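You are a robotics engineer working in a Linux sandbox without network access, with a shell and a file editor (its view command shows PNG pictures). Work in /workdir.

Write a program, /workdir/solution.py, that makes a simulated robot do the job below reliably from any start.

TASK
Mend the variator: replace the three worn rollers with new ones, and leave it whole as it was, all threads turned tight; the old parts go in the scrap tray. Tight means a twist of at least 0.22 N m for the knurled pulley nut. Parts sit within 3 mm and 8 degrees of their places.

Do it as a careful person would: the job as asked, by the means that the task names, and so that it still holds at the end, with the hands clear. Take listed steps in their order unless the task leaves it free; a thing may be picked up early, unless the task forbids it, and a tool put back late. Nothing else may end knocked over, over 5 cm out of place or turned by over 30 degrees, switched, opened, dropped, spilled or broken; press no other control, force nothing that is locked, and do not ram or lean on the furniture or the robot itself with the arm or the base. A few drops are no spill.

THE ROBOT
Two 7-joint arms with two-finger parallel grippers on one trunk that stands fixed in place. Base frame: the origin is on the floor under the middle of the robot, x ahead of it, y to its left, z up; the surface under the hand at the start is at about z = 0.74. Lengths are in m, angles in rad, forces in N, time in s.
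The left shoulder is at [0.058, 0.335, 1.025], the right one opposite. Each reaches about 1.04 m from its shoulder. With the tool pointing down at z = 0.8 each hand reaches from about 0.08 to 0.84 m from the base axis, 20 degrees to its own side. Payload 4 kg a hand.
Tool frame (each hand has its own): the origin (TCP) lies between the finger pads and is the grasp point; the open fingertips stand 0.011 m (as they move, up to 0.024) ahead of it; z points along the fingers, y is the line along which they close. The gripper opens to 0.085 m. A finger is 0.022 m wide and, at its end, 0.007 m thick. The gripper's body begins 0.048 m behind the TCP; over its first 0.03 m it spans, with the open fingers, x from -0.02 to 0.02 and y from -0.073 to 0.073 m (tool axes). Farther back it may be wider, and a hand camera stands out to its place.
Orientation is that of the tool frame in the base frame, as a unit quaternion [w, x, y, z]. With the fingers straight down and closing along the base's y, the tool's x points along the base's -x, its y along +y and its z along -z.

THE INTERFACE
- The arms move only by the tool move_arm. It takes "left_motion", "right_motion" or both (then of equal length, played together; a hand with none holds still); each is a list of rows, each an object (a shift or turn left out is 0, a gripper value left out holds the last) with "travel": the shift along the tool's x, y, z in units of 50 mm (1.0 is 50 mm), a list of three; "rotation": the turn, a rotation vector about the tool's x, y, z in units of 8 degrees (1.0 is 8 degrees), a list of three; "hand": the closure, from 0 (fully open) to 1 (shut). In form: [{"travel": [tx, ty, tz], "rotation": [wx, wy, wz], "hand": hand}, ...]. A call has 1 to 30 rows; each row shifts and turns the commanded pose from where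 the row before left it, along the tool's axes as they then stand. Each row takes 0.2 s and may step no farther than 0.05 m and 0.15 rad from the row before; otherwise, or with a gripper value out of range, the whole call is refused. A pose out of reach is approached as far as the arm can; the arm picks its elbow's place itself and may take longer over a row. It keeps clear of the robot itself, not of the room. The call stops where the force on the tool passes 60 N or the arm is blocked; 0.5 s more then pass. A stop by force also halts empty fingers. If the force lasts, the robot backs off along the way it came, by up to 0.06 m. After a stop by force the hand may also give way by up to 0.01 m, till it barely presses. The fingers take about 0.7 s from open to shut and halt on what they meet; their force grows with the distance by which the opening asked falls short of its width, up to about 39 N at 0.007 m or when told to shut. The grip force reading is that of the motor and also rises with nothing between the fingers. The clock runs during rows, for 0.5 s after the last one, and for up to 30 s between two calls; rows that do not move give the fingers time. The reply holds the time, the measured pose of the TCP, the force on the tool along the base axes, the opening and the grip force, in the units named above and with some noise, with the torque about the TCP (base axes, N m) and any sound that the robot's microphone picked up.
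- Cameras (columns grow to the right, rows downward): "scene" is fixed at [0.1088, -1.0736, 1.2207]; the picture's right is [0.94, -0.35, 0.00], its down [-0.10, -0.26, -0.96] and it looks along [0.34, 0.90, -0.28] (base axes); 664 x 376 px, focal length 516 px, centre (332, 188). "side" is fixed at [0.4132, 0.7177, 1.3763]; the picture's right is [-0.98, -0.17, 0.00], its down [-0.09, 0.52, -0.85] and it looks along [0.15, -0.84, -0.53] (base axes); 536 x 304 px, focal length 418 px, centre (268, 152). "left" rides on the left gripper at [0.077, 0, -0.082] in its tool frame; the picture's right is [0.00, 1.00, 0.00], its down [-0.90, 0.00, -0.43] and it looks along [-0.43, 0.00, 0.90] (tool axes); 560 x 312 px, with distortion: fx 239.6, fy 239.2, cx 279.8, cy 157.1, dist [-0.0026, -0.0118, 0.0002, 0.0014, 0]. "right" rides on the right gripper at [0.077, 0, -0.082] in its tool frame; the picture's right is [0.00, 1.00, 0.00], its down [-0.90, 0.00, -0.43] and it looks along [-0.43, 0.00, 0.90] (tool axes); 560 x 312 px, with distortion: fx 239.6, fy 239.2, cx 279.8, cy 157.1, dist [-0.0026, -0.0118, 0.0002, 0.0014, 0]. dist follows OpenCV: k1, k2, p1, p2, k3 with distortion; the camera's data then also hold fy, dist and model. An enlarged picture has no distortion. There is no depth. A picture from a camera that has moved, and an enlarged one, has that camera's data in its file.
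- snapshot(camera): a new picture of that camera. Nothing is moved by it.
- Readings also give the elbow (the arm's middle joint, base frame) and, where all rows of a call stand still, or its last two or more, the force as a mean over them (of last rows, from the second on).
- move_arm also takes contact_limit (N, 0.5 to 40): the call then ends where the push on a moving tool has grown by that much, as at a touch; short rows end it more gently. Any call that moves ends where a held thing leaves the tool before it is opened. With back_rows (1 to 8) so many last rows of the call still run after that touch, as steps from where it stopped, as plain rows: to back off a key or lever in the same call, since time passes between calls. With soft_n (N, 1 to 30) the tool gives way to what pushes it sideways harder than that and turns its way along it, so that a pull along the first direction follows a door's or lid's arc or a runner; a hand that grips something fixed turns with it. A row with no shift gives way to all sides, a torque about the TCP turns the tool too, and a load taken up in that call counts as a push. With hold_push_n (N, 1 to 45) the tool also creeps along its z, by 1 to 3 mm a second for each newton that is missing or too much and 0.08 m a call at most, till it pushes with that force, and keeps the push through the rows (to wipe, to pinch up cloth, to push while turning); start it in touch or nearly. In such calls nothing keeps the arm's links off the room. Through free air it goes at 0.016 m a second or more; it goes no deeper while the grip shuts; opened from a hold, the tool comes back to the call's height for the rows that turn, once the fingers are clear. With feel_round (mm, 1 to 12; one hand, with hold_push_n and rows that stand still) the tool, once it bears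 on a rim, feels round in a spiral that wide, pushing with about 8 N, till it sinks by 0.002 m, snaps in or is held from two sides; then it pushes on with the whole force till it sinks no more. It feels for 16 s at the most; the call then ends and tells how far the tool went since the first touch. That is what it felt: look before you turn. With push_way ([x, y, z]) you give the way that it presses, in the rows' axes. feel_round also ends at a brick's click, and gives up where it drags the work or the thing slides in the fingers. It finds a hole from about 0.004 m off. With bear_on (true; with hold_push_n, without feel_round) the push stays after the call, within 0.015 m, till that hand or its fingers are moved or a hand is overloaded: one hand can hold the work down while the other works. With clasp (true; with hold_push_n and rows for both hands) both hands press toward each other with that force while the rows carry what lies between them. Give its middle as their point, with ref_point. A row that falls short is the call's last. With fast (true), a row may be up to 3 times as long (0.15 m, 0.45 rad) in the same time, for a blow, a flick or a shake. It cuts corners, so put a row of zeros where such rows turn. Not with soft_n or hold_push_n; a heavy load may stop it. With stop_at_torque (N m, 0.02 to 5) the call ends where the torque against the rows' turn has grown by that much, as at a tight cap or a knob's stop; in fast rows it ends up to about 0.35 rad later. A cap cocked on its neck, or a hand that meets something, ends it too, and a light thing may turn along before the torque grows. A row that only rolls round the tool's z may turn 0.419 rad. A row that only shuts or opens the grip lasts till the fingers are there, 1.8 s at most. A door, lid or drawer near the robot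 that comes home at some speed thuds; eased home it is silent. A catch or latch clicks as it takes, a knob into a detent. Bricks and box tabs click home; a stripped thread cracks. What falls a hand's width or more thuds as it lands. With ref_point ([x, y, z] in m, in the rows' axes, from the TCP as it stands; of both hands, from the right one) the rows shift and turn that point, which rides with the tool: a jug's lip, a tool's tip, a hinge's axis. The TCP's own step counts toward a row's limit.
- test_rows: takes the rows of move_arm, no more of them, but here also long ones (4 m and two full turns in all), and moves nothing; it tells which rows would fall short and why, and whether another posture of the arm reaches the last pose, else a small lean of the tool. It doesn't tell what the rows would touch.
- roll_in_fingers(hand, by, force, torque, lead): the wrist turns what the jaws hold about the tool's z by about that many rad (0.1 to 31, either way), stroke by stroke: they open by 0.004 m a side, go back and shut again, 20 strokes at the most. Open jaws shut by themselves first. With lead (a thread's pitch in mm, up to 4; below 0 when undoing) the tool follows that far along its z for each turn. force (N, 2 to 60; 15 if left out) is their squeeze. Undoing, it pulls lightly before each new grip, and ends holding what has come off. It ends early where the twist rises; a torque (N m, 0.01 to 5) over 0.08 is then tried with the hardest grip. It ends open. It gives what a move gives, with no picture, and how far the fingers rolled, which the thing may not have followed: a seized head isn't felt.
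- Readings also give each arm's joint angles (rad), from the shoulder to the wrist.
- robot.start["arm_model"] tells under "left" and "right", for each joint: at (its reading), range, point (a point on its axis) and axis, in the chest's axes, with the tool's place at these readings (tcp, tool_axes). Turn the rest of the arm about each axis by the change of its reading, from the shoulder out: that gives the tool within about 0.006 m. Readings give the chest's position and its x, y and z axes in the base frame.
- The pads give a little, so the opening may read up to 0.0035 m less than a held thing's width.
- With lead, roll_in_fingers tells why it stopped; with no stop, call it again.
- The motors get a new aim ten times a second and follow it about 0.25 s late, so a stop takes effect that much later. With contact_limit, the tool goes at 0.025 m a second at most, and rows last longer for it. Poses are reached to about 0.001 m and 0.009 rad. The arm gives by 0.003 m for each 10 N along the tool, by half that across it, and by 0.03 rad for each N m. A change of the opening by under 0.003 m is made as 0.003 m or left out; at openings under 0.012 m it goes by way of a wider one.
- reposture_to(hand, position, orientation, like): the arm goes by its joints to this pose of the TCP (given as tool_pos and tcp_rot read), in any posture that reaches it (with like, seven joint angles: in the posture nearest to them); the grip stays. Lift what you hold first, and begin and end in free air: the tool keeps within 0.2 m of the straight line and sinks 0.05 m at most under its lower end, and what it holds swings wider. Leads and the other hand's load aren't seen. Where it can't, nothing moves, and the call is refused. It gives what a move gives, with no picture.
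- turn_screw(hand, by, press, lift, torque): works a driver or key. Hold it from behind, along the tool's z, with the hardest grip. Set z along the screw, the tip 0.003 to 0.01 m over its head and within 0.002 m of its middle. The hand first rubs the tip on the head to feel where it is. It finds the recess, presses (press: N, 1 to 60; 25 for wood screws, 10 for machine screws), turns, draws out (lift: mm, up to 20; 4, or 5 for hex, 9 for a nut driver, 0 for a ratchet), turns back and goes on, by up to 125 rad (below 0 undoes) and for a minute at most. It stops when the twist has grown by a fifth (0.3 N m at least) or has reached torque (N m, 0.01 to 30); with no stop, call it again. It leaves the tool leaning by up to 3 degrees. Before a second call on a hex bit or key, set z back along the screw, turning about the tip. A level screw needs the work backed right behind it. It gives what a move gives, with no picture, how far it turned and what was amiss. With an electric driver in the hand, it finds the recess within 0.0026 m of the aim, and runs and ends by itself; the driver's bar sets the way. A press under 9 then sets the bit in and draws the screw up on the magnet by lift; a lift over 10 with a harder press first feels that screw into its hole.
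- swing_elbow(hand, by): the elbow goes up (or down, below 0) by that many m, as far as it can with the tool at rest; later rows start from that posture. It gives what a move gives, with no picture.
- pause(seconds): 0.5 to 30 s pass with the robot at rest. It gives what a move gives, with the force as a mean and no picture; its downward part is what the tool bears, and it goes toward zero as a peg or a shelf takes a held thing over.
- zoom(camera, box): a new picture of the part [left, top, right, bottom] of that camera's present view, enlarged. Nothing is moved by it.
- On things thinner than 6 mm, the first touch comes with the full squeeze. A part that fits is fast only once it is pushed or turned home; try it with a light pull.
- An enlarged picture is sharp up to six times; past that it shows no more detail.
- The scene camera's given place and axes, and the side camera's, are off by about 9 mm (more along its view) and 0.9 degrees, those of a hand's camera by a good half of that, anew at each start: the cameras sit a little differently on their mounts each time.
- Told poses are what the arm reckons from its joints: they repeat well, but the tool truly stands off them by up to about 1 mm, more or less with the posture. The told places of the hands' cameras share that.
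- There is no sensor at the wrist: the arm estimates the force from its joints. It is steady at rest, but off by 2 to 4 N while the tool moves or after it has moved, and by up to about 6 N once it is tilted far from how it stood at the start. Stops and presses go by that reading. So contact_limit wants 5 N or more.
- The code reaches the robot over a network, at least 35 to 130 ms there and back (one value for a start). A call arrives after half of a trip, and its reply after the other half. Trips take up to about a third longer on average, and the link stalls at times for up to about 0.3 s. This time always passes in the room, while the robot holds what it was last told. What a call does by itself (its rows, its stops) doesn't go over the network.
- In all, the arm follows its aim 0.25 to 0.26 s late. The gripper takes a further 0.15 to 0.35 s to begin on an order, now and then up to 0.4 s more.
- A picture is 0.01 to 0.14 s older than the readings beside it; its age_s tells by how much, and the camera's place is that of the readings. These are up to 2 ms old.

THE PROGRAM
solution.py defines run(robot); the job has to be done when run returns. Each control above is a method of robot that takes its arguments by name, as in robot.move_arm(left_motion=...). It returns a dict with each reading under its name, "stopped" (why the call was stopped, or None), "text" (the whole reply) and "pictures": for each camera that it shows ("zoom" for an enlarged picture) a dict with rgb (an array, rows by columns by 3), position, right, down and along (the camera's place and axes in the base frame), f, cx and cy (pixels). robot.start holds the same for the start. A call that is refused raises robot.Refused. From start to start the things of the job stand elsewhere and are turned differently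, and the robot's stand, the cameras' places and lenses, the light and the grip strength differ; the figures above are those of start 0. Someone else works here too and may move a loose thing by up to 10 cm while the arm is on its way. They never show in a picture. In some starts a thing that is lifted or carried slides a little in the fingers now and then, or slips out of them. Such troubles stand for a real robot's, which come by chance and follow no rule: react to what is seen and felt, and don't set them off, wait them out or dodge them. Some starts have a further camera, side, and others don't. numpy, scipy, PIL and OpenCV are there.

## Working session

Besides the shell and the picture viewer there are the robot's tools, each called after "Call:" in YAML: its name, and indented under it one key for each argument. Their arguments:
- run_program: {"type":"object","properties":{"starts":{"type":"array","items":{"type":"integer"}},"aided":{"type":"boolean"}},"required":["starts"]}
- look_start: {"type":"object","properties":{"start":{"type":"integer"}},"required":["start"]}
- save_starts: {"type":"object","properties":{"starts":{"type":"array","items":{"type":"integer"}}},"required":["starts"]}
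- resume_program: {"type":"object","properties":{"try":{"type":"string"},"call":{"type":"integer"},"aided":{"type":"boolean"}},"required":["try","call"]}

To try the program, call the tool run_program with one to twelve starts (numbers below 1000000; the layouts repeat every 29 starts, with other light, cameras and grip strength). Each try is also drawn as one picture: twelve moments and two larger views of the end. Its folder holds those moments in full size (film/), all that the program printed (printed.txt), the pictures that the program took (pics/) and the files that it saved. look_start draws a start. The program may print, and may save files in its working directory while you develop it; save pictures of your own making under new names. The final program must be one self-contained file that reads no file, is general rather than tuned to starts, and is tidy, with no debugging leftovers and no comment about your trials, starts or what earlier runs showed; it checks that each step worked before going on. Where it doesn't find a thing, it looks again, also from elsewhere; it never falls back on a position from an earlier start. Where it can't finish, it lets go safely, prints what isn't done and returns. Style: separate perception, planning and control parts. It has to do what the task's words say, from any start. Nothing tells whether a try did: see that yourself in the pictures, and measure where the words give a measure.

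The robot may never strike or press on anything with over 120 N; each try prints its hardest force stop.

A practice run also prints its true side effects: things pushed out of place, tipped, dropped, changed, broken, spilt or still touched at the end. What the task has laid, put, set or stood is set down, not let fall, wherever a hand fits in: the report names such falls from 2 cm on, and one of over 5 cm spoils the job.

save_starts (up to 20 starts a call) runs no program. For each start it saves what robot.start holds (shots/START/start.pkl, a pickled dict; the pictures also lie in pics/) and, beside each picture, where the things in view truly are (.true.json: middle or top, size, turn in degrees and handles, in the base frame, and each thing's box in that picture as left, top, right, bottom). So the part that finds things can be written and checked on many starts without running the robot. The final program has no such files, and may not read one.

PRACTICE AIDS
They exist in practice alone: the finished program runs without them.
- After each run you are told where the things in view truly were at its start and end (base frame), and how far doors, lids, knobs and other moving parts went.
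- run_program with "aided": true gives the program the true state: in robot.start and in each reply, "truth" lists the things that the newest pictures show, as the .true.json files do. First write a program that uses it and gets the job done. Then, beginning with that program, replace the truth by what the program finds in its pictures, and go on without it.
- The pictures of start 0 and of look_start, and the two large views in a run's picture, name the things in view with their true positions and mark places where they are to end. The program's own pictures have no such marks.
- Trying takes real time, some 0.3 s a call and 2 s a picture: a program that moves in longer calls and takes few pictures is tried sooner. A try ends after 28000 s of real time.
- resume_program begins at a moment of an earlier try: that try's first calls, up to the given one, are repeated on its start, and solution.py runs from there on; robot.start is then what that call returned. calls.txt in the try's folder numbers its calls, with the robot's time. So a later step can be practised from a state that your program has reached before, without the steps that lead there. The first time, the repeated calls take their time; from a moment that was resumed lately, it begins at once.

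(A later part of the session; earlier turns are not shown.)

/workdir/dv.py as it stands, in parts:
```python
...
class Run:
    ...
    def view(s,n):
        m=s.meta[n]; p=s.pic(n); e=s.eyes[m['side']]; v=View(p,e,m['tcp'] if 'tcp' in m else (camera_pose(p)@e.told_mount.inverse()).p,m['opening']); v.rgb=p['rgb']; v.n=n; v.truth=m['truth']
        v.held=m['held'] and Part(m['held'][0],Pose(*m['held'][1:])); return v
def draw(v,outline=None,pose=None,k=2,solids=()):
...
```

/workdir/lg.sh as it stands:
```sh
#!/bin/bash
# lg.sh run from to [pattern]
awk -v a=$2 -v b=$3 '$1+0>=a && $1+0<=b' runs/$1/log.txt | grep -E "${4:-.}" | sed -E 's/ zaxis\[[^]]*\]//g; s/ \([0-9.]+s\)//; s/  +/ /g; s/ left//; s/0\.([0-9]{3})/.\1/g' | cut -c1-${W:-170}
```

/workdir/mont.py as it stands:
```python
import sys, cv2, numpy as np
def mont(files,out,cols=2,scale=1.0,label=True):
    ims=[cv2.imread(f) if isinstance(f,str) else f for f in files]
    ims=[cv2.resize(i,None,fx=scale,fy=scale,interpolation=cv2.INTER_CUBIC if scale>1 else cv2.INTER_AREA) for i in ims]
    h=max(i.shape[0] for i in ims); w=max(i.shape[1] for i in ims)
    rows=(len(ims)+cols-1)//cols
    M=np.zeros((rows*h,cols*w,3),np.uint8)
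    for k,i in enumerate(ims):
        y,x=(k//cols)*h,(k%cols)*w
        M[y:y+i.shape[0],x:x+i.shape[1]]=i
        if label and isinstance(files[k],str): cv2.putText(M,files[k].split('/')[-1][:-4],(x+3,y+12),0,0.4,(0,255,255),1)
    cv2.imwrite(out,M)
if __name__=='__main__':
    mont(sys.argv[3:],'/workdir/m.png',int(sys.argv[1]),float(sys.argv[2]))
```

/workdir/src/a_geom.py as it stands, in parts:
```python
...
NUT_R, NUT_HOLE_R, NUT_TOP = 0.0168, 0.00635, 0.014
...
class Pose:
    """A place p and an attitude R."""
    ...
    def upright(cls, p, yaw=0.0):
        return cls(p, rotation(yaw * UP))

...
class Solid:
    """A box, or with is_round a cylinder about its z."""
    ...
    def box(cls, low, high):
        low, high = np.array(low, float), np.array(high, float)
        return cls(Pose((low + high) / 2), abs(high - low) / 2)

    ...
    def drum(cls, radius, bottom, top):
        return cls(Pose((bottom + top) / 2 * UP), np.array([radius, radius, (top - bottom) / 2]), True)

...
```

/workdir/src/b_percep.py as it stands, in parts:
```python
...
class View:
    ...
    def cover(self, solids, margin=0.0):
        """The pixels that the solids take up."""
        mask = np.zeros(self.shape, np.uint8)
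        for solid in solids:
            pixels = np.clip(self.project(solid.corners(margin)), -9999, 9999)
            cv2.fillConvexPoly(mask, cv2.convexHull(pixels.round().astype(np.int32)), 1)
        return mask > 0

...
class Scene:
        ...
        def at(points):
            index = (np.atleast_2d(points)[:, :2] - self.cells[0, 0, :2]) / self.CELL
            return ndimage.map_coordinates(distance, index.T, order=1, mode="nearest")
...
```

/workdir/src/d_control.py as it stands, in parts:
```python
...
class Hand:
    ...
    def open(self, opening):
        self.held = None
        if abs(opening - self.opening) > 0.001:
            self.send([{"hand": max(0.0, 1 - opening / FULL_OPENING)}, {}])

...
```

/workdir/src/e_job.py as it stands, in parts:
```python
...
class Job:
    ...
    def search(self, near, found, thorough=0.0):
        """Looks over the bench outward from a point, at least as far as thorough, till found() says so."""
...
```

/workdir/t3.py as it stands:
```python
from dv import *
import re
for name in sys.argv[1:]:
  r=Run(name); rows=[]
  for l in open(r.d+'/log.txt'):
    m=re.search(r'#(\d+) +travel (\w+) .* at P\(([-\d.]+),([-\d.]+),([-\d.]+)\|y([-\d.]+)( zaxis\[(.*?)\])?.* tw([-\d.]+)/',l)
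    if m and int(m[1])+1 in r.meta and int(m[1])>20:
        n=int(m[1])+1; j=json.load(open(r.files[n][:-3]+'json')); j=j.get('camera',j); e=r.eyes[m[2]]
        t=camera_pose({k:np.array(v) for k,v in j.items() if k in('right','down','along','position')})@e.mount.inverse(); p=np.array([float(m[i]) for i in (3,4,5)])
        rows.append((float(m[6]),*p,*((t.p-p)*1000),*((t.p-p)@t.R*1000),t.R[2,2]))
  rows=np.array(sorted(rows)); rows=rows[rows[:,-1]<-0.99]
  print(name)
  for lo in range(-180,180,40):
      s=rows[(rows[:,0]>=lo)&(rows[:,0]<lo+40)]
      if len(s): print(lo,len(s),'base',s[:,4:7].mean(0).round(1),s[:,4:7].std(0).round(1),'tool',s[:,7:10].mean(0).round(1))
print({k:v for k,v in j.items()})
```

Call:
run_program:
  starts: [30,38,46,51,52,56,35,41,54,57,31,39]
  aided: true

```text
start 30: the program ran to its end; ended at 357 s after 85 calls; force stops 0; side effects: none; picture: runs/016_start30/film.png
truly, at the start (base frame, m): blue roller middle [0.465, -0.079, 0.751], turned -81.0 degrees; blue roller middle [0.725, 0.151, 0.751], turned -142.0 degrees; yellow roller middle [0.61, 0.148, 0.801], turned 90.0 degrees; blue roller middle [0.522, 0.063, 0.751], turned -66.0 degrees; yellow roller middle [0.577, 0.091, 0.801], turned -150.0 degrees; ramp plate middle [0.61, 0.11, 0.822], turned -90.0 degrees; knurled pulley nut middle [0.61, 0.11, 0.838], turned -90.0 degrees; worn roller middle [0.577, 0.129, 0.801], turned 150.0 degrees; scrap tray top [0.636, -0.138, 0.744], turned -91.0 degrees; roller cradle middle [0.54, -0.11, 0.745], turned -90.0 degrees; scrap tray middle [0.636, -0.138, 0.754], turned -91.0 degrees
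truly, at the end (base frame, m): blue roller middle [0.465, -0.079, 0.751], turned -81.0 degrees; yellow roller middle [0.643, 0.091, 0.801], turned -30.0 degrees; blue roller middle [0.725, 0.151, 0.751], turned -142.0 degrees; yellow roller middle [0.61, 0.148, 0.801], turned 90.0 degrees; blue roller middle [0.522, 0.063, 0.751], turned -66.0 degrees; yellow roller middle [0.577, 0.091, 0.801], turned -150.0 degrees; ramp plate middle [0.404, 0.032, 0.748], turned -120.0 degrees; knurled pulley nut middle [0.597, 0.257, 0.747], turned 120.0 degrees; worn roller middle [0.61, 0.072, 0.801], turned -90.0 degrees; worn roller middle [0.643, 0.129, 0.801], turned 30.0 degrees; worn roller middle [0.577, 0.129, 0.801], turned 150.0 degrees; scrap tray top [0.636, -0.138, 0.744], turned -91.0 degrees; roller cradle middle [0.68, 0.33, 0.745], turned -90.0 degrees
Not done: the new rollers are not all in; the worn rollers are not all in the tray; the ramp plate is off; the nut is not tight. Reason: a place cannot be looked at.
30s inspect a place cannot be looked at; 352s two_views a place cannot be looked at; 352s two_views a place cannot be looked at; 352s two_views a place cannot be looked at; 352s two_views a place cannot be looked at; 352s two_views a place cannot be looked at; 352s two_views a place cannot be looked at; 357s END

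start 38: the program ran to its end; ended at 363 s after 83 calls; force stops 0; side effects: none; picture: runs/016_start38/film.png
truly, at the start (base frame, m): blue roller middle [0.714, 0.113, 0.751], turned -43.0 degrees; blue roller middle [0.421, -0.063, 0.751], turned 30.0 degrees; yellow roller middle [0.61, 0.098, 0.801], turned 90.0 degrees; blue roller middle [0.684, -0.028, 0.751], turned 15.0 degrees; yellow roller middle [0.577, 0.041, 0.801], turned -150.0 degrees; ramp plate middle [0.61, 0.06, 0.822], turned -90.0 degrees; knurled pulley nut middle [0.61, 0.06, 0.838], turned -90.0 degrees; worn roller middle [0.61, 0.022, 0.801], turned -90.0 degrees; scrap tray top [0.642, -0.167, 0.744], turned -100.0 degrees; roller cradle middle [0.54, -0.16, 0.745], turned -90.0 degrees; scrap tray middle [0.642, -0.167, 0.754], turned -100.0 degrees; roller cradle middle [0.68, 0.28, 0.745], turned -90.0 degrees; roller cradle middle [0.73, -0.16, 0.745], turned -90.0 degrees; leaflet middle [0.853, 0.153, 0.873], turned -91.0 degrees
truly, at the end (base frame, m): blue roller middle [0.714, 0.113, 0.751], turned -43.0 degrees; yellow roller middle [0.643, 0.041, 0.801], turned -30.0 degrees; blue roller middle [0.421, -0.063, 0.751], turned 30.0 degrees; yellow roller middle [0.61, 0.098, 0.801], turned 90.0 degrees; blue roller middle [0.684, -0.028, 0.751], turned 15.0 degrees; yellow roller middle [0.577, 0.041, 0.801], turned -150.0 degrees; ramp plate middle [0.548, 0.32, 0.748], turned -63.0 degrees; knurled pulley nut middle [0.597, 0.208, 0.747], turned -64.0 degrees; worn roller middle [0.61, 0.022, 0.801], turned -90.0 degrees; worn roller middle [0.643, 0.079, 0.801], turned 30.0 degrees; worn roller middle [0.577, 0.079, 0.801], turned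 150.0 degrees; scrap tray top [0.642, -0.167, 0.744], turned -100.0 degrees; roller cradle middle [0.68, 0.28, 0.745], turned -90.0 degrees; roller cradle middle [0.54, -0.16, 0.745], turned -90.0 degrees
Not done: the new rollers are not all in; the worn rollers are not all in the tray; the ramp plate is off; the nut is not tight. Reason: a place cannot be looked at.
29s inspect a place cannot be looked at; 324s travel the nut slipped out of the fingers; 360s two_views a place cannot be looked at; 360s two_views a place cannot be looked at; 360s two_views a place cannot be looked at; 360s two_views a place cannot be looked at; 360s two_views a place cannot be looked at; 363s END

start 46: the program ran to its end; ended at 354 s after 85 calls; force stops 0; side effects: none; picture: runs/016_start46/film.png
truly, at the start (base frame, m): blue roller middle [0.534, -0.15, 0.751], turned 33.0 degrees; blue roller middle [0.651, -0.127, 0.751], turned -112.0 degrees; yellow roller middle [0.66, 0.198, 0.801], turned 90.0 degrees; blue roller middle [0.513, 0.197, 0.751], turned 99.0 degrees; yellow roller middle [0.627, 0.141, 0.801], turned -150.0 degrees; ramp plate middle [0.66, 0.16, 0.822], turned -90.0 degrees; knurled pulley nut middle [0.66, 0.16, 0.838], turned -90.0 degrees; worn roller middle [0.66, 0.122, 0.801], turned -90.0 degrees; worn roller middle [0.627, 0.179, 0.801], turned 150.0 degrees; scrap tray top [0.674, -0.028, 0.744], turned -84.0 degrees; roller cradle middle [0.59, -0.06, 0.745], turned -90.0 degrees; scrap tray middle [0.674, -0.028, 0.754], turned -84.0 degrees; roller cradle middle [0.73, 0.38, 0.745], turned -90.0 degrees
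truly, at the end (base frame, m): blue roller middle [0.534, -0.15, 0.751], turned 33.0 degrees; yellow roller middle [0.693, 0.141, 0.801], turned -30.0 degrees; blue roller middle [0.651, -0.127, 0.751], turned -112.0 degrees; yellow roller middle [0.66, 0.198, 0.801], turned 90.0 degrees; blue roller middle [0.513, 0.197, 0.751], turned 99.0 degrees; yellow roller middle [0.627, 0.141, 0.801], turned -150.0 degrees; ramp plate middle [0.468, 0.063, 0.748], turned -119.0 degrees; knurled pulley nut middle [0.644, 0.319, 0.747], turned 96.0 degrees; worn roller middle [0.66, 0.122, 0.801], turned -90.0 degrees; worn roller middle [0.693, 0.179, 0.801], turned 30.0 degrees; worn roller middle [0.627, 0.179, 0.801], turned 150.0 degrees; scrap tray top [0.674, -0.028, 0.744], turned -84.0 degrees; roller cradle middle [0.73, 0.38, 0.745], turned -90.0 degrees
Not done: the new rollers are not all in; the worn rollers are not all in the tray; the ramp plate is off; the nut is not tight. Reason: a place cannot be looked at.
29s inspect a place cannot be looked at; 29s inspect a place cannot be looked at; 350s two_views a place cannot be looked at; 350s two_views a place cannot be looked at; 350s two_views a place cannot be looked at; 350s two_views a place cannot be looked at; 350s two_views a place cannot be looked at; 354s END

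start 51: the program ran to its end; ended at 337 s after 84 calls; force stops 0; side effects: none; picture: runs/016_start51/film.png
truly, at the start (base frame, m): blue roller middle [0.746, 0.073, 0.751], turned 163.0 degrees; blue roller middle [0.407, -0.159, 0.749], turned 3.0 degrees; yellow roller middle [0.61, 0.098, 0.801], turned 90.0 degrees; blue roller middle [0.502, 0.16, 0.751], turned 80.0 degrees; yellow roller middle [0.577, 0.041, 0.801], turned -150.0 degrees; ramp plate middle [0.611, 0.06, 0.822], turned -90.0 degrees; knurled pulley nut middle [0.61, 0.06, 0.838], turned -90.0 degrees; worn roller middle [0.61, 0.022, 0.801], turned -90.0 degrees; worn roller middle [0.577, 0.079, 0.801], turned 150.0 degrees; scrap tray top [0.646, -0.167, 0.744], turned -90.0 degrees; scrap tray middle [0.646, -0.167, 0.754], turned -90.0 degrees; roller cradle middle [0.417, -0.062, 0.745], turned -104.0 degrees; roller cradle middle [0.73, -0.16, 0.745], turned -90.0 degrees
truly, at the end (base frame, m): blue roller middle [0.746, 0.073, 0.751], turned 163.0 degrees; yellow roller middle [0.643, 0.041, 0.801], turned -30.0 degrees; blue roller middle [0.407, -0.159, 0.749], turned 3.0 degrees; yellow roller middle [0.61, 0.098, 0.801], turned 90.0 degrees; blue roller middle [0.502, 0.16, 0.751], turned 80.0 degrees; yellow roller middle [0.577, 0.041, 0.801], turned -150.0 degrees; ramp plate middle [0.502, -0.097, 0.748], turned -124.0 degrees; knurled pulley nut middle [0.597, 0.208, 0.747], turned -65.0 degrees; worn roller middle [0.61, 0.022, 0.801], turned -90.0 degrees; worn roller middle [0.643, 0.079, 0.801], turned 30.0 degrees; worn roller middle [0.577, 0.079, 0.801], turned 150.0 degrees; scrap tray top [0.646, -0.167, 0.744], turned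 -90.0 degrees; roller cradle middle [0.68, 0.28, 0.745], turned -90.0 degrees
Not done: the new rollers are not all in; the worn rollers are not all in the tray; the ramp plate is off; the nut is not tight. Reason: a place cannot be looked at.
29s inspect a place cannot be looked at; 332s two_views a place cannot be looked at; 332s two_views a place cannot be looked at; 332s two_views a place cannot be looked at; 332s two_views a place cannot be looked at; 332s two_views a place cannot be looked at; 332s two_views a place cannot be looked at; 337s END

start 52: the program ran to its end; ended at 862 s after 293 calls; force stops 0; side effects: none; picture: runs/016_start52/film.png
truly, at the start (base frame, m): blue roller middle [0.763, 0.049, 0.751], turned -88.0 degrees; yellow roller middle [0.693, -0.059, 0.801], turned -30.0 degrees; blue roller middle [0.789, -0.041, 0.751], turned 25.0 degrees; yellow roller middle [0.66, -0.002, 0.801], turned 90.0 degrees; blue roller middle [0.753, -0.134, 0.751], turned 5.0 degrees; yellow roller middle [0.627, -0.059, 0.801], turned -150.0 degrees; ramp plate middle [0.661, -0.04, 0.822], turned -90.0 degrees; knurled pulley nut middle [0.66, -0.04, 0.838], turned -90.0 degrees; worn roller middle [0.66, -0.078, 0.801], turned -90.0 degrees; worn roller middle [0.627, -0.021, 0.801], turned 150.0 degrees; scrap tray top [0.511, -0.073, 0.744], turned -64.0 degrees; scrap tray middle [0.511, -0.073, 0.754], turned -64.0 degrees; roller cradle middle [0.59, -0.26, 0.745], turned -90.0 degrees
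truly, at the end (base frame, m): blue roller middle [0.66, -0.077, 0.801], turned 91.0 degrees; yellow roller middle [0.693, -0.059, 0.801], turned -30.0 degrees; blue roller middle [0.628, -0.021, 0.801], turned -30.0 degrees; yellow roller middle [0.66, -0.002, 0.801], turned 90.0 degrees; blue roller middle [0.693, -0.022, 0.801], turned 30.0 degrees; yellow roller middle [0.627, -0.059, 0.801], turned -150.0 degrees; ramp plate middle [0.66, -0.04, 0.822], turned -90.0 degrees; knurled pulley nut middle [0.66, -0.04, 0.838], turned 49.0 degrees; worn roller middle [0.518, -0.084, 0.755], turned 180.0 degrees; worn roller middle [0.545, -0.086, 0.755], turned 45.0 degrees; worn roller middle [0.517, -0.037, 0.755], turned -157.0 degrees; scrap tray top [0.511, -0.073, 0.744], turned -64.0 degrees; roller cradle middle [0.59, -0.26, 0.745], turned -90.0 degrees
31s inspect a place cannot be looked at; 31s inspect a place cannot be looked at; 537s take the new roller has been moved; 540s measure the new roller is not where it was; 862s END

start 56: the program ran to its end; ended at 331 s after 78 calls; force stops 0; side effects: none; picture: runs/016_start56/film.png
truly, at the start (base frame, m): blue roller middle [0.626, -0.209, 0.751], turned 6.0 degrees; blue roller middle [0.643, 0.062, 0.751], turned 155.0 degrees; yellow roller middle [0.66, 0.198, 0.801], turned 90.0 degrees; blue roller middle [0.408, 0.092, 0.751], turned 86.0 degrees; yellow roller middle [0.627, 0.141, 0.801], turned -150.0 degrees; ramp plate middle [0.661, 0.16, 0.822], turned -90.0 degrees; knurled pulley nut middle [0.66, 0.16, 0.838], turned -90.0 degrees; worn roller middle [0.627, 0.179, 0.801], turned 150.0 degrees; scrap tray top [0.698, -0.033, 0.744], turned -92.0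 degrees; roller cradle middle [0.59, -0.06, 0.745], turned -90.0 degrees; scrap tray middle [0.698, -0.033, 0.754], turned -92.0 degrees
truly, at the end (base frame, m): blue roller middle [0.626, -0.209, 0.751], turned 6.0 degrees; yellow roller middle [0.693, 0.141, 0.801], turned -30.0 degrees; blue roller middle [0.643, 0.062, 0.751], turned 155.0 degrees; yellow roller middle [0.66, 0.198, 0.801], turned 90.0 degrees; blue roller middle [0.408, 0.092, 0.751], turned 86.0 degrees; yellow roller middle [0.627, 0.141, 0.801], turned -150.0 degrees; ramp plate middle [0.613, 0.352, 0.748], turned -54.0 degrees; knurled pulley nut middle [0.518, 0.16, 0.747], turned -84.0 degrees; worn roller middle [0.66, 0.122, 0.801], turned -90.0 degrees; worn roller middle [0.693, 0.179, 0.801], turned 30.0 degrees; worn roller middle [0.627, 0.179, 0.801], turned 150.0 degrees; scrap tray top [0.698, -0.033, 0.744], turned -92.0 degrees; roller cradle middle [0.73, 0.38, 0.745], turned -90.0 degrees
Not done: the new rollers are not all in; the worn rollers are not all in the tray; the ramp plate is off; the nut is not tight. Reason: a place cannot be looked at.
29s inspect a place cannot be looked at; 29s inspect a place cannot be looked at; 327s two_views a place cannot be looked at; 327s two_views a place cannot be looked at; 327s two_views a place cannot be looked at; 327s two_views a place cannot be looked at; 327s two_views a place cannot be looked at; 331s END

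start 35: the program ran to its end; ended at 833 s after 279 calls; force stops 0; side effects: none; picture: runs/016_start35/film.png
truly, at the start (base frame, m): blue roller middle [0.755, -0.223, 0.751], turned 119.0 degrees; blue roller middle [0.516, -0.144, 0.751], turned -29.0 degrees; yellow roller middle [0.66, 0.148, 0.801], turned 90.0 degrees; blue roller middle [0.547, 0.064, 0.751], turned 77.0 degrees; yellow roller middle [0.627, 0.091, 0.801], turned -150.0 degrees; ramp plate middle [0.66, 0.11, 0.822], turned -90.0 degrees; knurled pulley nut middle [0.66, 0.11, 0.838], turned -90.0 degrees; worn roller middle [0.693, 0.129, 0.801], turned 30.0 degrees; worn roller middle [0.627, 0.129, 0.801], turned 150.0 degrees; scrap tray top [0.682, -0.119, 0.744], turned -93.0 degrees; roller cradle middle [0.59, -0.11, 0.745], turned -90.0 degrees; scrap tray middle [0.682, -0.119, 0.754], turned -93.0 degrees; roller cradle middle [0.73, 0.33, 0.745], turned -90.0 degrees
truly, at the end (base frame, m): blue roller middle [0.66, 0.073, 0.801], turned 90.0 degrees; yellow roller middle [0.693, 0.091, 0.801], turned -30.0 degrees; blue roller middle [0.628, 0.129, 0.801], turned -30.0 degrees; yellow roller middle [0.66, 0.148, 0.801], turned 90.0 degrees; blue roller middle [0.693, 0.129, 0.801], turned -150.0 degrees; ramp plate middle [0.661, 0.11, 0.822], turned -90.0 degrees; knurled pulley nut middle [0.66, 0.11, 0.838], turned -90.0 degrees; worn roller middle [0.695, -0.132, 0.756], turned -22.0 degrees; worn roller middle [0.685, -0.092, 0.755], turned -45.0 degrees; worn roller middle [0.653, -0.129, 0.755], turned 157.0 degrees; scrap tray top [0.682, -0.119, 0.744], turned -93.0 degrees; roller cradle middle [0.73, 0.33, 0.745], turned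 -90.0 degrees
29s inspect a place cannot be looked at; 519s take the new roller has been moved; 522s measure the new roller is not where it was; 833s END

start 41: the program ran to its end; ended at 871 s after 306 calls; force stops 0; side effects: none; picture: runs/016_start41/film.png
truly, at the start (base frame, m): blue roller middle [0.46, -0.127, 0.751], turned -82.0 degrees; blue roller middle [0.41, -0.158, 0.751], turned -96.0 degrees; yellow roller middle [0.61, 0.048, 0.801], turned 90.0 degrees; blue roller middle [0.368, -0.161, 0.751], turned 150.0 degrees; yellow roller middle [0.577, -0.009, 0.801], turned -150.0 degrees; ramp plate middle [0.61, 0.01, 0.822], turned -90.0 degrees; knurled pulley nut middle [0.61, 0.01, 0.838], turned -90.0 degrees; worn roller middle [0.61, -0.028, 0.801], turned -90.0 degrees; worn roller middle [0.577, 0.029, 0.801], turned 150.0 degrees; scrap tray top [0.626, -0.179, 0.744], turned -82.0 degrees; roller cradle middle [0.54, -0.21, 0.745], turned -90.0 degrees; scrap tray middle [0.626, -0.179, 0.754], turned -82.0 degrees; roller cradle middle [0.68, 0.23, 0.745], turned -90.0 degrees
truly, at the end (base frame, m): blue roller middle [0.611, -0.028, 0.801], turned -90.0 degrees; yellow roller middle [0.643, -0.009, 0.801], turned -30.0 degrees; blue roller middle [0.577, 0.029, 0.801], turned -30.0 degrees; yellow roller middle [0.61, 0.048, 0.801], turned 90.0 degrees; blue roller middle [0.643, 0.029, 0.801], turned -151.0 degrees; yellow roller middle [0.577, -0.009, 0.801], turned -150.0 degrees; ramp plate middle [0.61, 0.011, 0.822], turned -90.0 degrees; knurled pulley nut middle [0.61, 0.01, 0.838], turned -135.0 degrees; worn roller middle [0.628, -0.2, 0.756], turned -67.0 degrees; worn roller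 middle [0.621, -0.15, 0.756], turned -90.0 degrees; worn roller middle [0.625, -0.174, 0.756], turned 90.0 degrees; scrap tray top [0.626, -0.179, 0.744], turned -82.0 degrees; roller cradle middle [0.54, -0.21, 0.745], turned -90.0 degrees; roller cradle middle [0.68, 0.23, 0.745], turned -90.0 degrees; scrap tray middle [0.626, -0.179, 0.754], turned -82.0 degrees
45s measure the worn roller is not where it was; 412s touch the left arm did not get there (out of reach); 424s touch the left arm did not get there (out of reach); 871s END

start 54: the program ran to its end; ended at 325 s after 74 calls; force stops 0; side effects: none; picture: runs/016_start54/film.png
truly, at the start (base frame, m): blue roller middle [0.55, 0.076, 0.751], turned 82.0 degrees; blue roller middle [0.68, -0.162, 0.751], turned 90.0 degrees; yellow roller middle [0.66, 0.198, 0.801], turned 90.0 degrees; blue roller middle [0.536, -0.172, 0.751], turned -6.0 degrees; yellow roller middle [0.627, 0.141, 0.801], turned -150.0 degrees; ramp plate middle [0.661, 0.16, 0.822], turned -90.0 degrees; knurled pulley nut middle [0.66, 0.16, 0.838], turned -90.0 degrees; worn roller middle [0.66, 0.122, 0.801], turned -90.0 degrees; worn roller middle [0.627, 0.179, 0.801], turned 150.0 degrees; scrap tray top [0.683, -0.011, 0.744], turned -73.0 degrees; roller cradle middle [0.59, -0.06, 0.745], turned -90.0 degrees; scrap tray middle [0.683, -0.011, 0.754], turned -73.0 degrees; roller cradle middle [0.73, 0.38, 0.745], turned -90.0 degrees; roller cradle middle [0.78, -0.06, 0.745], turned -90.0 degrees
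truly, at the end (base frame, m): blue roller middle [0.55, 0.076, 0.751], turned 82.0 degrees; yellow roller middle [0.693, 0.141, 0.801], turned -30.0 degrees; blue roller middle [0.68, -0.162, 0.751], turned 90.0 degrees; yellow roller middle [0.66, 0.198, 0.801], turned 90.0 degrees; blue roller middle [0.536, -0.172, 0.751], turned -6.0 degrees; yellow roller middle [0.627, 0.141, 0.801], turned -150.0 degrees; ramp plate middle [0.533, 0.368, 0.748], turned -54.0 degrees; knurled pulley nut middle [0.647, 0.305, 0.747], turned -54.0 degrees; worn roller middle [0.66, 0.122, 0.801], turned -90.0 degrees; worn roller middle [0.693, 0.179, 0.801], turned 30.0 degrees; worn roller middle [0.627, 0.179, 0.801], turned 150.0 degrees; scrap tray top [0.683, -0.011, 0.744], turned -73.0 degrees; roller cradle middle [0.73, 0.38, 0.745], turned -90.0 degrees
Not done: the new rollers are not all in; the worn rollers are not all in the tray; the ramp plate is off; the nut is not tight. Reason: a place cannot be looked at.
30s inspect a place cannot be looked at; 30s inspect a place cannot be looked at; 322s two_views a place cannot be looked at; 322s two_views a place cannot be looked at; 322s two_views a place cannot be looked at; 322s two_views a place cannot be looked at; 322s two_views a place cannot be looked at; 325s END

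start 57: the program ran to its end; ended at 747 s after 320 calls; force stops 0; side effects: none; picture: runs/016_start57/film.png
truly, at the start (base frame, m): blue roller middle [0.722, -0.213, 0.751], turned 134.0 degrees; blue roller middle [0.723, 0.247, 0.751], turned 151.0 degrees; yellow roller middle [0.71, 0.148, 0.801], turned 90.0 degrees; blue roller middle [0.527, 0.047, 0.751], turned -17.0 degrees; ramp plate middle [0.71, 0.11, 0.822], turned -90.0 degrees; knurled pulley nut middle [0.71, 0.11, 0.838], turned -90.0 degrees; worn roller middle [0.677, 0.129, 0.801], turned 150.0 degrees; scrap tray top [0.726, -0.109, 0.744], turned -81.0 degrees; roller cradle middle [0.64, -0.11, 0.745], turned -90.0 degrees; scrap tray middle [0.726, -0.109, 0.754], turned -81.0 degrees
truly, at the end (base frame, m): blue roller middle [0.71, 0.073, 0.801], turned 90.0 degrees; blue roller middle [0.678, 0.13, 0.801], turned 150.0 degrees; yellow roller middle [0.71, 0.148, 0.801], turned 90.0 degrees; blue roller middle [0.743, 0.13, 0.801], turned 31.0 degrees; ramp plate middle [0.711, 0.11, 0.822], turned -90.0 degrees; knurled pulley nut middle [0.604, 0.107, 0.756], turned 160.0 degrees; worn roller middle [0.732, -0.136, 0.755], turned -45.0 degrees; worn roller middle [0.706, -0.112, 0.756], turned -179.0 degrees; scrap tray top [0.726, -0.109, 0.744], turned -81.0 degrees
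Not done: the nut is not tight. Reason: the nut is not where it was.
347s travel the nut slipped out of the fingers; 606s travel the plate slipped out of the fingers; 662s measure the nut is not where it was; 679s measure the nut is not where it was; 689s measure the nut is not where it was; 735s measure the nut is not where it was; 743s measure the nut is not where it was; 747s END

start 31: the program ran to its end; ended at 336 s after 85 calls; force stops 0; side effects: none; picture: runs/016_start31/film.png
truly, at the start (base frame, m): blue roller middle [0.518, 0.109, 0.752], turned -7.0 degrees; blue roller middle [0.4, -0.059, 0.751], turned 81.0 degrees; yellow roller middle [0.61, 0.148, 0.801], turned 90.0 degrees; blue roller middle [0.464, -0.003, 0.751], turned -47.0 degrees; yellow roller middle [0.577, 0.091, 0.801], turned -150.0 degrees; ramp plate middle [0.611, 0.11, 0.822], turned -90.0 degrees; knurled pulley nut middle [0.61, 0.11, 0.838], turned -90.0 degrees; worn roller middle [0.577, 0.129, 0.801], turned 150.0 degrees; scrap tray top [0.638, -0.12, 0.744], turned -102.0 degrees; roller cradle middle [0.54, -0.11, 0.745], turned -90.0 degrees; scrap tray middle [0.638, -0.12, 0.754], turned -102.0 degrees; roller cradle middle [0.68, 0.33, 0.745], turned -90.0 degrees; roller cradle middle [0.73, -0.11, 0.745], turned -90.0 degrees
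truly, at the end (base frame, m): blue roller middle [0.518, 0.109, 0.752], turned -7.0 degrees; yellow roller middle [0.643, 0.091, 0.801], turned -30.0 degrees; blue roller middle [0.4, -0.059, 0.751], turned 81.0 degrees; yellow roller middle [0.61, 0.148, 0.801], turned 90.0 degrees; blue roller middle [0.464, -0.003, 0.751], turned -47.0 degrees; yellow roller middle [0.577, 0.091, 0.801], turned -150.0 degrees; ramp plate middle [0.515, 0.353, 0.748], turned -59.0 degrees; knurled pulley nut middle [0.598, 0.256, 0.747], turned -59.0 degrees; worn roller middle [0.61, 0.072, 0.801], turned -90.0 degrees; worn roller middle [0.643, 0.129, 0.801], turned 30.0 degrees; worn roller middle [0.577, 0.129, 0.801], turned 150.0 degrees; scrap tray top [0.638, -0.12, 0.744], turned -102.0 degrees; roller cradle middle [0.68, 0.33, 0.745], turned -90.0 degrees
Not done: the new rollers are not all in; the worn rollers are not all in the tray; the ramp plate is off; the nut is not tight. Reason: a place cannot be looked at.
30s inspect a place cannot be looked at; 333s two_views a place cannot be looked at; 333s two_views a place cannot be looked at; 333s two_views a place cannot be looked at; 333s two_views a place cannot be looked at; 333s two_views a place cannot be looked at; 333s two_views a place cannot be looked at; 336s END

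start 39: the program ran to its end; ended at 934 s after 280 calls; force stops 0; side effects: none; picture: runs/016_start39/film.png
truly, at the start (base frame, m): blue roller middle [0.775, -0.029, 0.751], turned 159.0 degrees; blue roller middle [0.548, 0.012, 0.751], turned -92.0 degrees; blue roller middle [0.765, 0.021, 0.751], turned -12.0 degrees; yellow roller middle [0.627, 0.041, 0.801], turned -150.0 degrees; ramp plate middle [0.66, 0.06, 0.822], turned -90.0 degrees; knurled pulley nut middle [0.66, 0.06, 0.838], turned -90.0 degrees; worn roller middle [0.66, 0.022, 0.801], turned -90.0 degrees; worn roller middle [0.627, 0.079, 0.801], turned 150.0 degrees; scrap tray top [0.695, -0.125, 0.744], turned -84.0 degrees; roller cradle middle [0.73, 0.28, 0.745], turned -90.0 degrees; roller cradle middle [0.59, -0.16, 0.745], turned -90.0 degrees
truly, at the end (base frame, m): blue roller middle [0.66, 0.021, 0.801], turned 90.0 degrees; blue roller middle [0.693, 0.079, 0.801], turned 30.0 degrees; blue roller middle [0.626, 0.08, 0.801], turned -30.0 degrees; yellow roller middle [0.627, 0.041, 0.801], turned -150.0 degrees; ramp plate middle [0.661, 0.06, 0.822], turned -90.0 degrees; knurled pulley nut middle [0.66, 0.06, 0.838], turned -80.0 degrees; worn roller middle [0.689, -0.132, 0.756], turned -45.0 degrees; worn roller middle [0.676, -0.1, 0.755], turned 0.0 degrees; worn roller middle [0.704, -0.094, 0.756], turned 180.0 degrees; scrap tray top [0.695, -0.125, 0.744], turned -84.0 degrees; roller cradle middle [0.73, 0.28, 0.745], turned -90.0 degrees; roller cradle middle [0.59, -0.16, 0.745], turned -90.0 degrees
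29s inspect a place cannot be looked at; 934s END
```

```bash
cd /workdir; W=200 ./lg.sh 016_start57 340 666 "TROUBLE|>>|spot_flat.*->|locate |on_axis|feel|press" | cut -c1-200 | head -30; W=220 ./lg.sh 016_start41 400 425 "touch|travel|TROUBLE|>>" | tail -9; grep -h "sight_fingers" runs/016_*/log.txt | sed -E 's/.*-> //' | tr '\n' ' '
```

```text
 345.8 #56 >> move_arm ['heard: thud', 'stopped in row 6 (left hand): the held thing the tool; the commanded pose is now the measured one']
 346.9 #57 !! TROUBLE travel the nut slipped out of the fingers
 350.0 #60 spot_flat V60 nut mask .7392 -> P(.6024,.1103,.7392|y-0.0) 
 353.9 #63 on_axis V63 plate P(.7106,.1112,.8132|y0.4) -> P(.7106,.1112,.8137|y0.4) agree 0.79 TRUE err_mm [0.6 1.2 0.2] yaw -90.0 tilt 0
 481.7 #138 locate new roller:P(.5275,.0458,.7507|y0.0) [V136, V138] .7392 -> P(.5282,.0473,.7507|y73.3) TRUE err_mm [ 1.2 0.3 -0.3] yaw -17.0 tilt 0
 515.0 #159 locate new roller:P(.7245,.2490,.7507|y0.0) [V157, V159] .7392 -> P(.7234,.2476,.7507|y62.0) TRUE err_mm [ 0.4 0.6 -0.3] yaw 151.0 tilt 0
 546.6 #179 locate new roller:P(.7244,-.2112,.7507|y0.0) [V177, V179] .7392 -> P(.7233,-.2124,.7507|y44.4) TRUE err_mm [ 1.3 0.6 -0.3] yaw 134.0 tilt 0
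 591.5 #209 locate plate:P(.5320,.2240,.7392|y3.7) [V207, V209] .7392 -> P(.5329,.2251,.7393|y3.8) TRUE err_mm [-0.1 1.1 -0.2] yaw -87.0 tilt 0
 604.5 #217 >> move_arm ['heard: thud', 'stopped in row 9 (left hand): the held thing the tool; the commanded pose is now the measured one']
 605.5 #218 !! TROUBLE travel the plate slipped out of the fingers
 614.8 #225 spot_flat V225 plate mask .7392 -> P(.5670,.2043,.7392|y6.4) 
 623.9 #232 locate plate:P(.5670,.2043,.7392|y6.4) [V230, V232] .7392 -> P(.5677,.2038,.7397|y6.4) TRUE err_mm [-0.3 0.8 0.2] yaw -84.0 tilt 0
 653.5 #250 on_axis V250 plate P(.7106,.1112,.8132|y0.4) -> P(.7106,.1112,.8137|y0.1) agree 0.83 TRUE err_mm [-0.4 1.2 0.2] yaw -90.0 tilt 0
 661.5 #257 locate nut:P(.6024,.1103,.7392|y-0.0) [V255, V257] .7392 
 661.5 #257 !! TROUBLE measure the nut is not where it was
 403.8 #118 travel P(.6255,-.1769,.8239|y-90.0) at P(.6250,-.1770,.8225|y-90.3) tw2.30/2.20 o.0180 F[-2.1, 0.0, -1.5]
 411.5 #125 !! TROUBLE touch the arm did not get there (out of reach)
 416.1 #128 travel P(.6255,-.1772,.8239|y-90.0) at P(.6255,-.1763,.8249|y-89.8) tw2.31/2.20 o.0180 F[-1.3, 2.5, -1.6]
 423.8 #135 !! TROUBLE touch the arm did not get there (out of reach)
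P(0.0007,0.0001,-0.0007|y0.0)  (0.1s) P(0.0002,-0.0000,0.0002|y0.0)  (0.1s) P(0.0002,-0.0001,0.0004|y0.0)  (0.1s) P(0.0004,-0.0000,0.0004|y0.0)  (0.1s) P(0.0005,-0.0001,0.0001|y0.0)  (0.1s) P(0.0000,-0.0005,-0.0005|y0.0)  (0.1s) P(-0.0000,-0.0002,0.0008|y0.0)  (0.1s) P(0.0001,0.0002,0.0005|y0.0)  (0.1s) P(-0.0000,0.0001,0.0002|y0.0)  (0.1s) P(0.0005,-0.0000,0.0007|y0.0)  (0.1s) P(0.0003,-0.0001,-0.0006|y0.0)  (0.1s) P(0.0001,0.0002,0.0009|y0.0)  (0.1s) 
```

```bash
cd /workdir; python3 t3.py 2>/dev/null; cat > t6.py <<'E'
import re,sys,glob,numpy as np
for d in sorted(glob.glob(f'runs/{sys.argv[1]}_*')):
    out=[]
    for l in open(d+'/log.txt'):
        m=re.search(r'locate_held (.*?):P\(([-\d.]+),([-\d.]+),([-\d.]+).*?V(\d+)( -> P\(([-\d.]+),([-\d.]+),([-\d.]+))?',l)
        if m: out.append(m[1][0]+m[1][-1]+(' NONE' if not m[6] else '%+.1f%+.1f'%tuple((float(m[7+i])-float(m[2+i]))*1000 for i in (0,2))))
        if 'feel_in' in l: out.append('FEEL')
        if 'press_and_turn' in l: out.append('TURN')
        if 'TROUBLE' in l and 'slipped' in l: out.append('SLIP')
    print(d[-7:],' '.join(out))
E
python3 t6.py 016
```

```text
start30 nt-1.4+1.2 pe+0.5-0.8
start31 nt-1.3+1.3 pe-0.2-0.4
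start35 nt-0.1+0.3 pe-0.2-0.4 wr-0.1+0.0 wr+0.1+0.1 wr+0.3+0.4 nr-0.6-0.3 nr+0.0+0.1 nr-0.3-0.3 pe+0.6-0.7 nt+0.7-1.2
start38 SLIP pe+0.3-0.2
start39 nt-0.5+0.6 pe-0.1-0.6 wr+0.2+0.2 wr+0.0+0.0 wr+0.2+0.3 nr-0.6-0.5 nr-0.2-0.2 nr-0.2-0.1 pe+0.7-0.7 nt+0.7-1.3
start41 nt-2.7+2.4 pe+0.0-0.2 wr+0.0+0.2 wr-0.3+0.0 wr+0.3+0.4 wr-2.3-2.0 wr+0.3+0.4 nr-0.1+0.0 nr-0.3+0.0 nr-0.4-0.2 pe-0.2-0.9 nt-2.5+1.0 FEEL
start46 nt+0.2+0.1 pe+0.1-0.3
start51 nt-1.2+0.7 pe+0.4-0.1
start52 nt-0.1+0.3 pe+0.0-0.2 wr+0.1+0.2 wr-0.4-0.3 wr-0.4-0.3 nr-0.4-0.4 nr-0.5-0.3 nr-0.2-0.1 pe-0.3-0.4 nt+0.4-0.9
start54 nt-1.6+0.9 pe+0.6+0.0
start56 nt-1.6+1.5 pe+0.2+0.0
start57 SLIP pe-0.1-0.3 wr-0.4-0.3 wr+0.3+0.3 wr+0.2+0.3 nr-0.3-0.3 nr-0.3-0.3 nr-0.3-0.4 SLIP pe+0.5-0.7
```

```bash
cd /workdir; W=220 ./lg.sh 016_start41 398 437 "touch|travel|TROUBLE|>>|locate_held|note|put_down" | cut -c1-230 | head -14; grep -E "^ *(12[0-5]) " runs/016_start41/calls.txt | cut -c1-200; cat > t5.py <<'E'
from dv import *
a=Run('016_start57'); b=Run('016_start41')
ns=[n for n in b.meta if 118<n<137]; print(ns)
mont([draw(a.view(60),k=1),draw(a.view(255),k=1)]+[draw(b.view(n),k=1) for n in ns[:2]],'m.png',2)
E
python3 t5.py
```

```text
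 398.8 #117 put_down P(.6255,-.1769,.7789|y-90.0) tray
 403.8 #118 travel P(.6255,-.1769,.8239|y-90.0) at P(.6250,-.1770,.8225|y-90.3) tw2.30/2.20 o.0180 F[-2.1, 0.0, -1.5]
 403.8 #120 locate_held worn roller:P(-.0034,.0002,.0229|y-168.6) V120 -> P(-.0037,.0002,.0229|y-168.6) TRUE err_mm [-0.2 1.2 2.4] yaw 90.0 tilt 14
 411.5 #125 !! TROUBLE touch the arm did not get there (out of reach)
 414.4 #127 put_down P(.6255,-.1772,.7789|y-90.0) tray
 416.1 #128 travel P(.6255,-.1772,.8239|y-90.0) at P(.6255,-.1763,.8249|y-89.8) tw2.31/2.20 o.0180 F[-1.3, 2.5, -1.6]
 416.1 #130 locate_held worn roller:P(-.0037,.0002,.0229|y-168.6) V130 -> P(-.0034,.0002,.0233|y-168.6) TRUE err_mm [-0.7 0.2 2.5] yaw 90.0 tilt 14
 423.8 #135 !! TROUBLE touch the arm did not get there (out of reach)
 426.7 #137 put_down P(.6255,-.1768,.7792|y-90.0) tray
 428.5 #138 travel P(.6255,-.1768,.8242|y-90.0) at P(.6254,-.1776,.8238|y-89.8) tw2.30/2.20 o.0180 F[0.5, 0.6, -2.2]
 428.5 #140 locate_held worn roller:P(-.0034,.0002,.0233|y-168.6) V140 -> P(-.0057,.0002,.0213|y-168.6) TRUE err_mm [0.1 3.6 3.8] yaw 90.0 tilt 14
 436.9 #145 touch P(.6255,-.1795,.7749|y-90.0) .0025 -> True err_mm [ 2.3 -0.5 -6.1] F[-0.3, -0.3, 0.8]
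120 403.9 s zoom
121 405.0 s move_arm
122 408.6 s move_arm
123 409.6 s pause
124 410.8 s move_arm
125 411.5 s move_arm
[119, 120, 129, 130]
```

View /workdir/m.png

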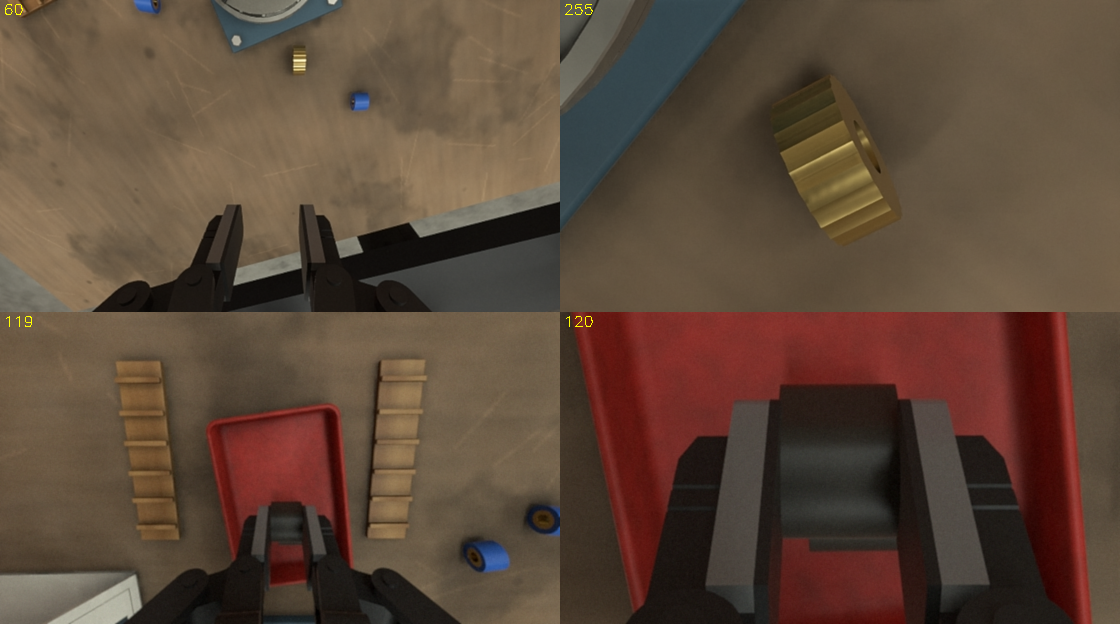

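```bash
cd /workdir; cat > t4.py <<'E'
from dv import *
import glob
for d in sorted(glob.glob('runs/016_*')):
    name=d.split('/')[1]; r=Run(name); nut=[]; cr=[]
    for n in list(r.meta)[7:40]:
        m=r.meta[n]
        if not m['cal'] or not m['truth']: continue
        v=r.view(n)
        if v.held: continue
        for t in v.truth.get('knurled pulley nut',[]):
            if t['tilt']<5:
                k=v.cover([Solid.drum(NUT_R,-.007,.007).at(Pose(t['centre']))],-0.003)&~v.hand&~v.cover([Solid.drum(.008,0,.007).at(Pose(t['centre']))])
                if k.sum()>50: nut.append(np.stack([v.red[k],v.blue[k]],1)[::max(1,k.sum()//200)])
        for t in v.truth.get('roller cradle',[]):
            k=v.cover([Solid.box([-.068,-.014,-.004],[.068,.014,.004]).at(Pose.upright(t['centre'],np.radians(t['yaw'])))])&~v.hand&(v.light>-1)&(v.red<.4)&(v.blue<.05)
            if k.sum()>50 and v.f<260: cr.append(np.stack([v.red[k],v.blue[k]],1)[::max(1,k.sum()//200)])
    nut,cr=np.vstack(nut),np.vstack(cr); q=lambda a:np.percentile(a,[3,20,50,80,97]).round(2)
    print(name[4:],'nut b',q(nut[:,1]),'b+1.5r',q(nut[:,1]+1.5*nut[:,0]),'| cradle',q(cr[:,1]+1.5*cr[:,0])[:3])
E
python3 t4.py
```

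```text
start30 nut b [-0.45 -0.34 -0.27  0.05  0.29] b+1.5r [-0.35 -0.31 -0.29 -0.17 -0.  ] | cradle [-0.07 -0.05 -0.02]
start31 nut b [-0.44 -0.32 -0.27 -0.18  0.23] b+1.5r [-0.44 -0.34 -0.31 -0.27 -0.08] | cradle [-0.07 -0.04 -0.01]
start35 nut b [-0.54 -0.36 -0.28 -0.15  0.18] b+1.5r [-0.49 -0.33 -0.31 -0.24 -0.06] | cradle [-0.08 -0.03 -0.01]
start38 nut b [-0.45 -0.33 -0.28 -0.13  0.19] b+1.5r [-0.37 -0.33 -0.3  -0.26 -0.04] | cradle [-0.08 -0.04 -0.02]
start39 nut b [-0.6  -0.36 -0.29 -0.26 -0.12] b+1.5r [-0.37 -0.34 -0.32 -0.3  -0.21] | cradle [-0.09 -0.05 -0.02]
start41 nut b [-0.52 -0.36 -0.29 -0.23  0.1 ] b+1.5r [-0.36 -0.32 -0.3  -0.26 -0.07] | cradle [-0.08 -0.05 -0.02]
start46 nut b [-0.57 -0.32 -0.29 -0.21  0.15] b+1.5r [-0.41 -0.33 -0.31 -0.29 -0.18] | cradle [-0.06 -0.03 -0.01]
start51 nut b [-0.49 -0.35 -0.29 -0.25  0.26] b+1.5r [-0.42 -0.35 -0.32 -0.28 -0.1 ] | cradle [-0.09 -0.07 -0.04]
start52 nut b [-0.59 -0.39 -0.28 -0.24  0.14] b+1.5r [-0.42 -0.34 -0.32 -0.26 -0.08] | cradle [-0.1  -0.06 -0.04]
start54 nut b [-0.43 -0.34 -0.29 -0.27 -0.14] b+1.5r [-0.34 -0.32 -0.31 -0.28 -0.2 ] | cradle [-0.06 -0.04 -0.02]
start56 nut b [-0.56 -0.35 -0.28 -0.25  0.09] b+1.5r [-0.36 -0.32 -0.29 -0.26 -0.14] | cradle [-0.07 -0.04 -0.01]
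start57 nut b [-0.42 -0.3  -0.29 -0.22 -0.11] b+1.5r [-0.34 -0.32 -0.31 -0.3  -0.18] | cradle [-0.07 -0.04 -0.02]
```

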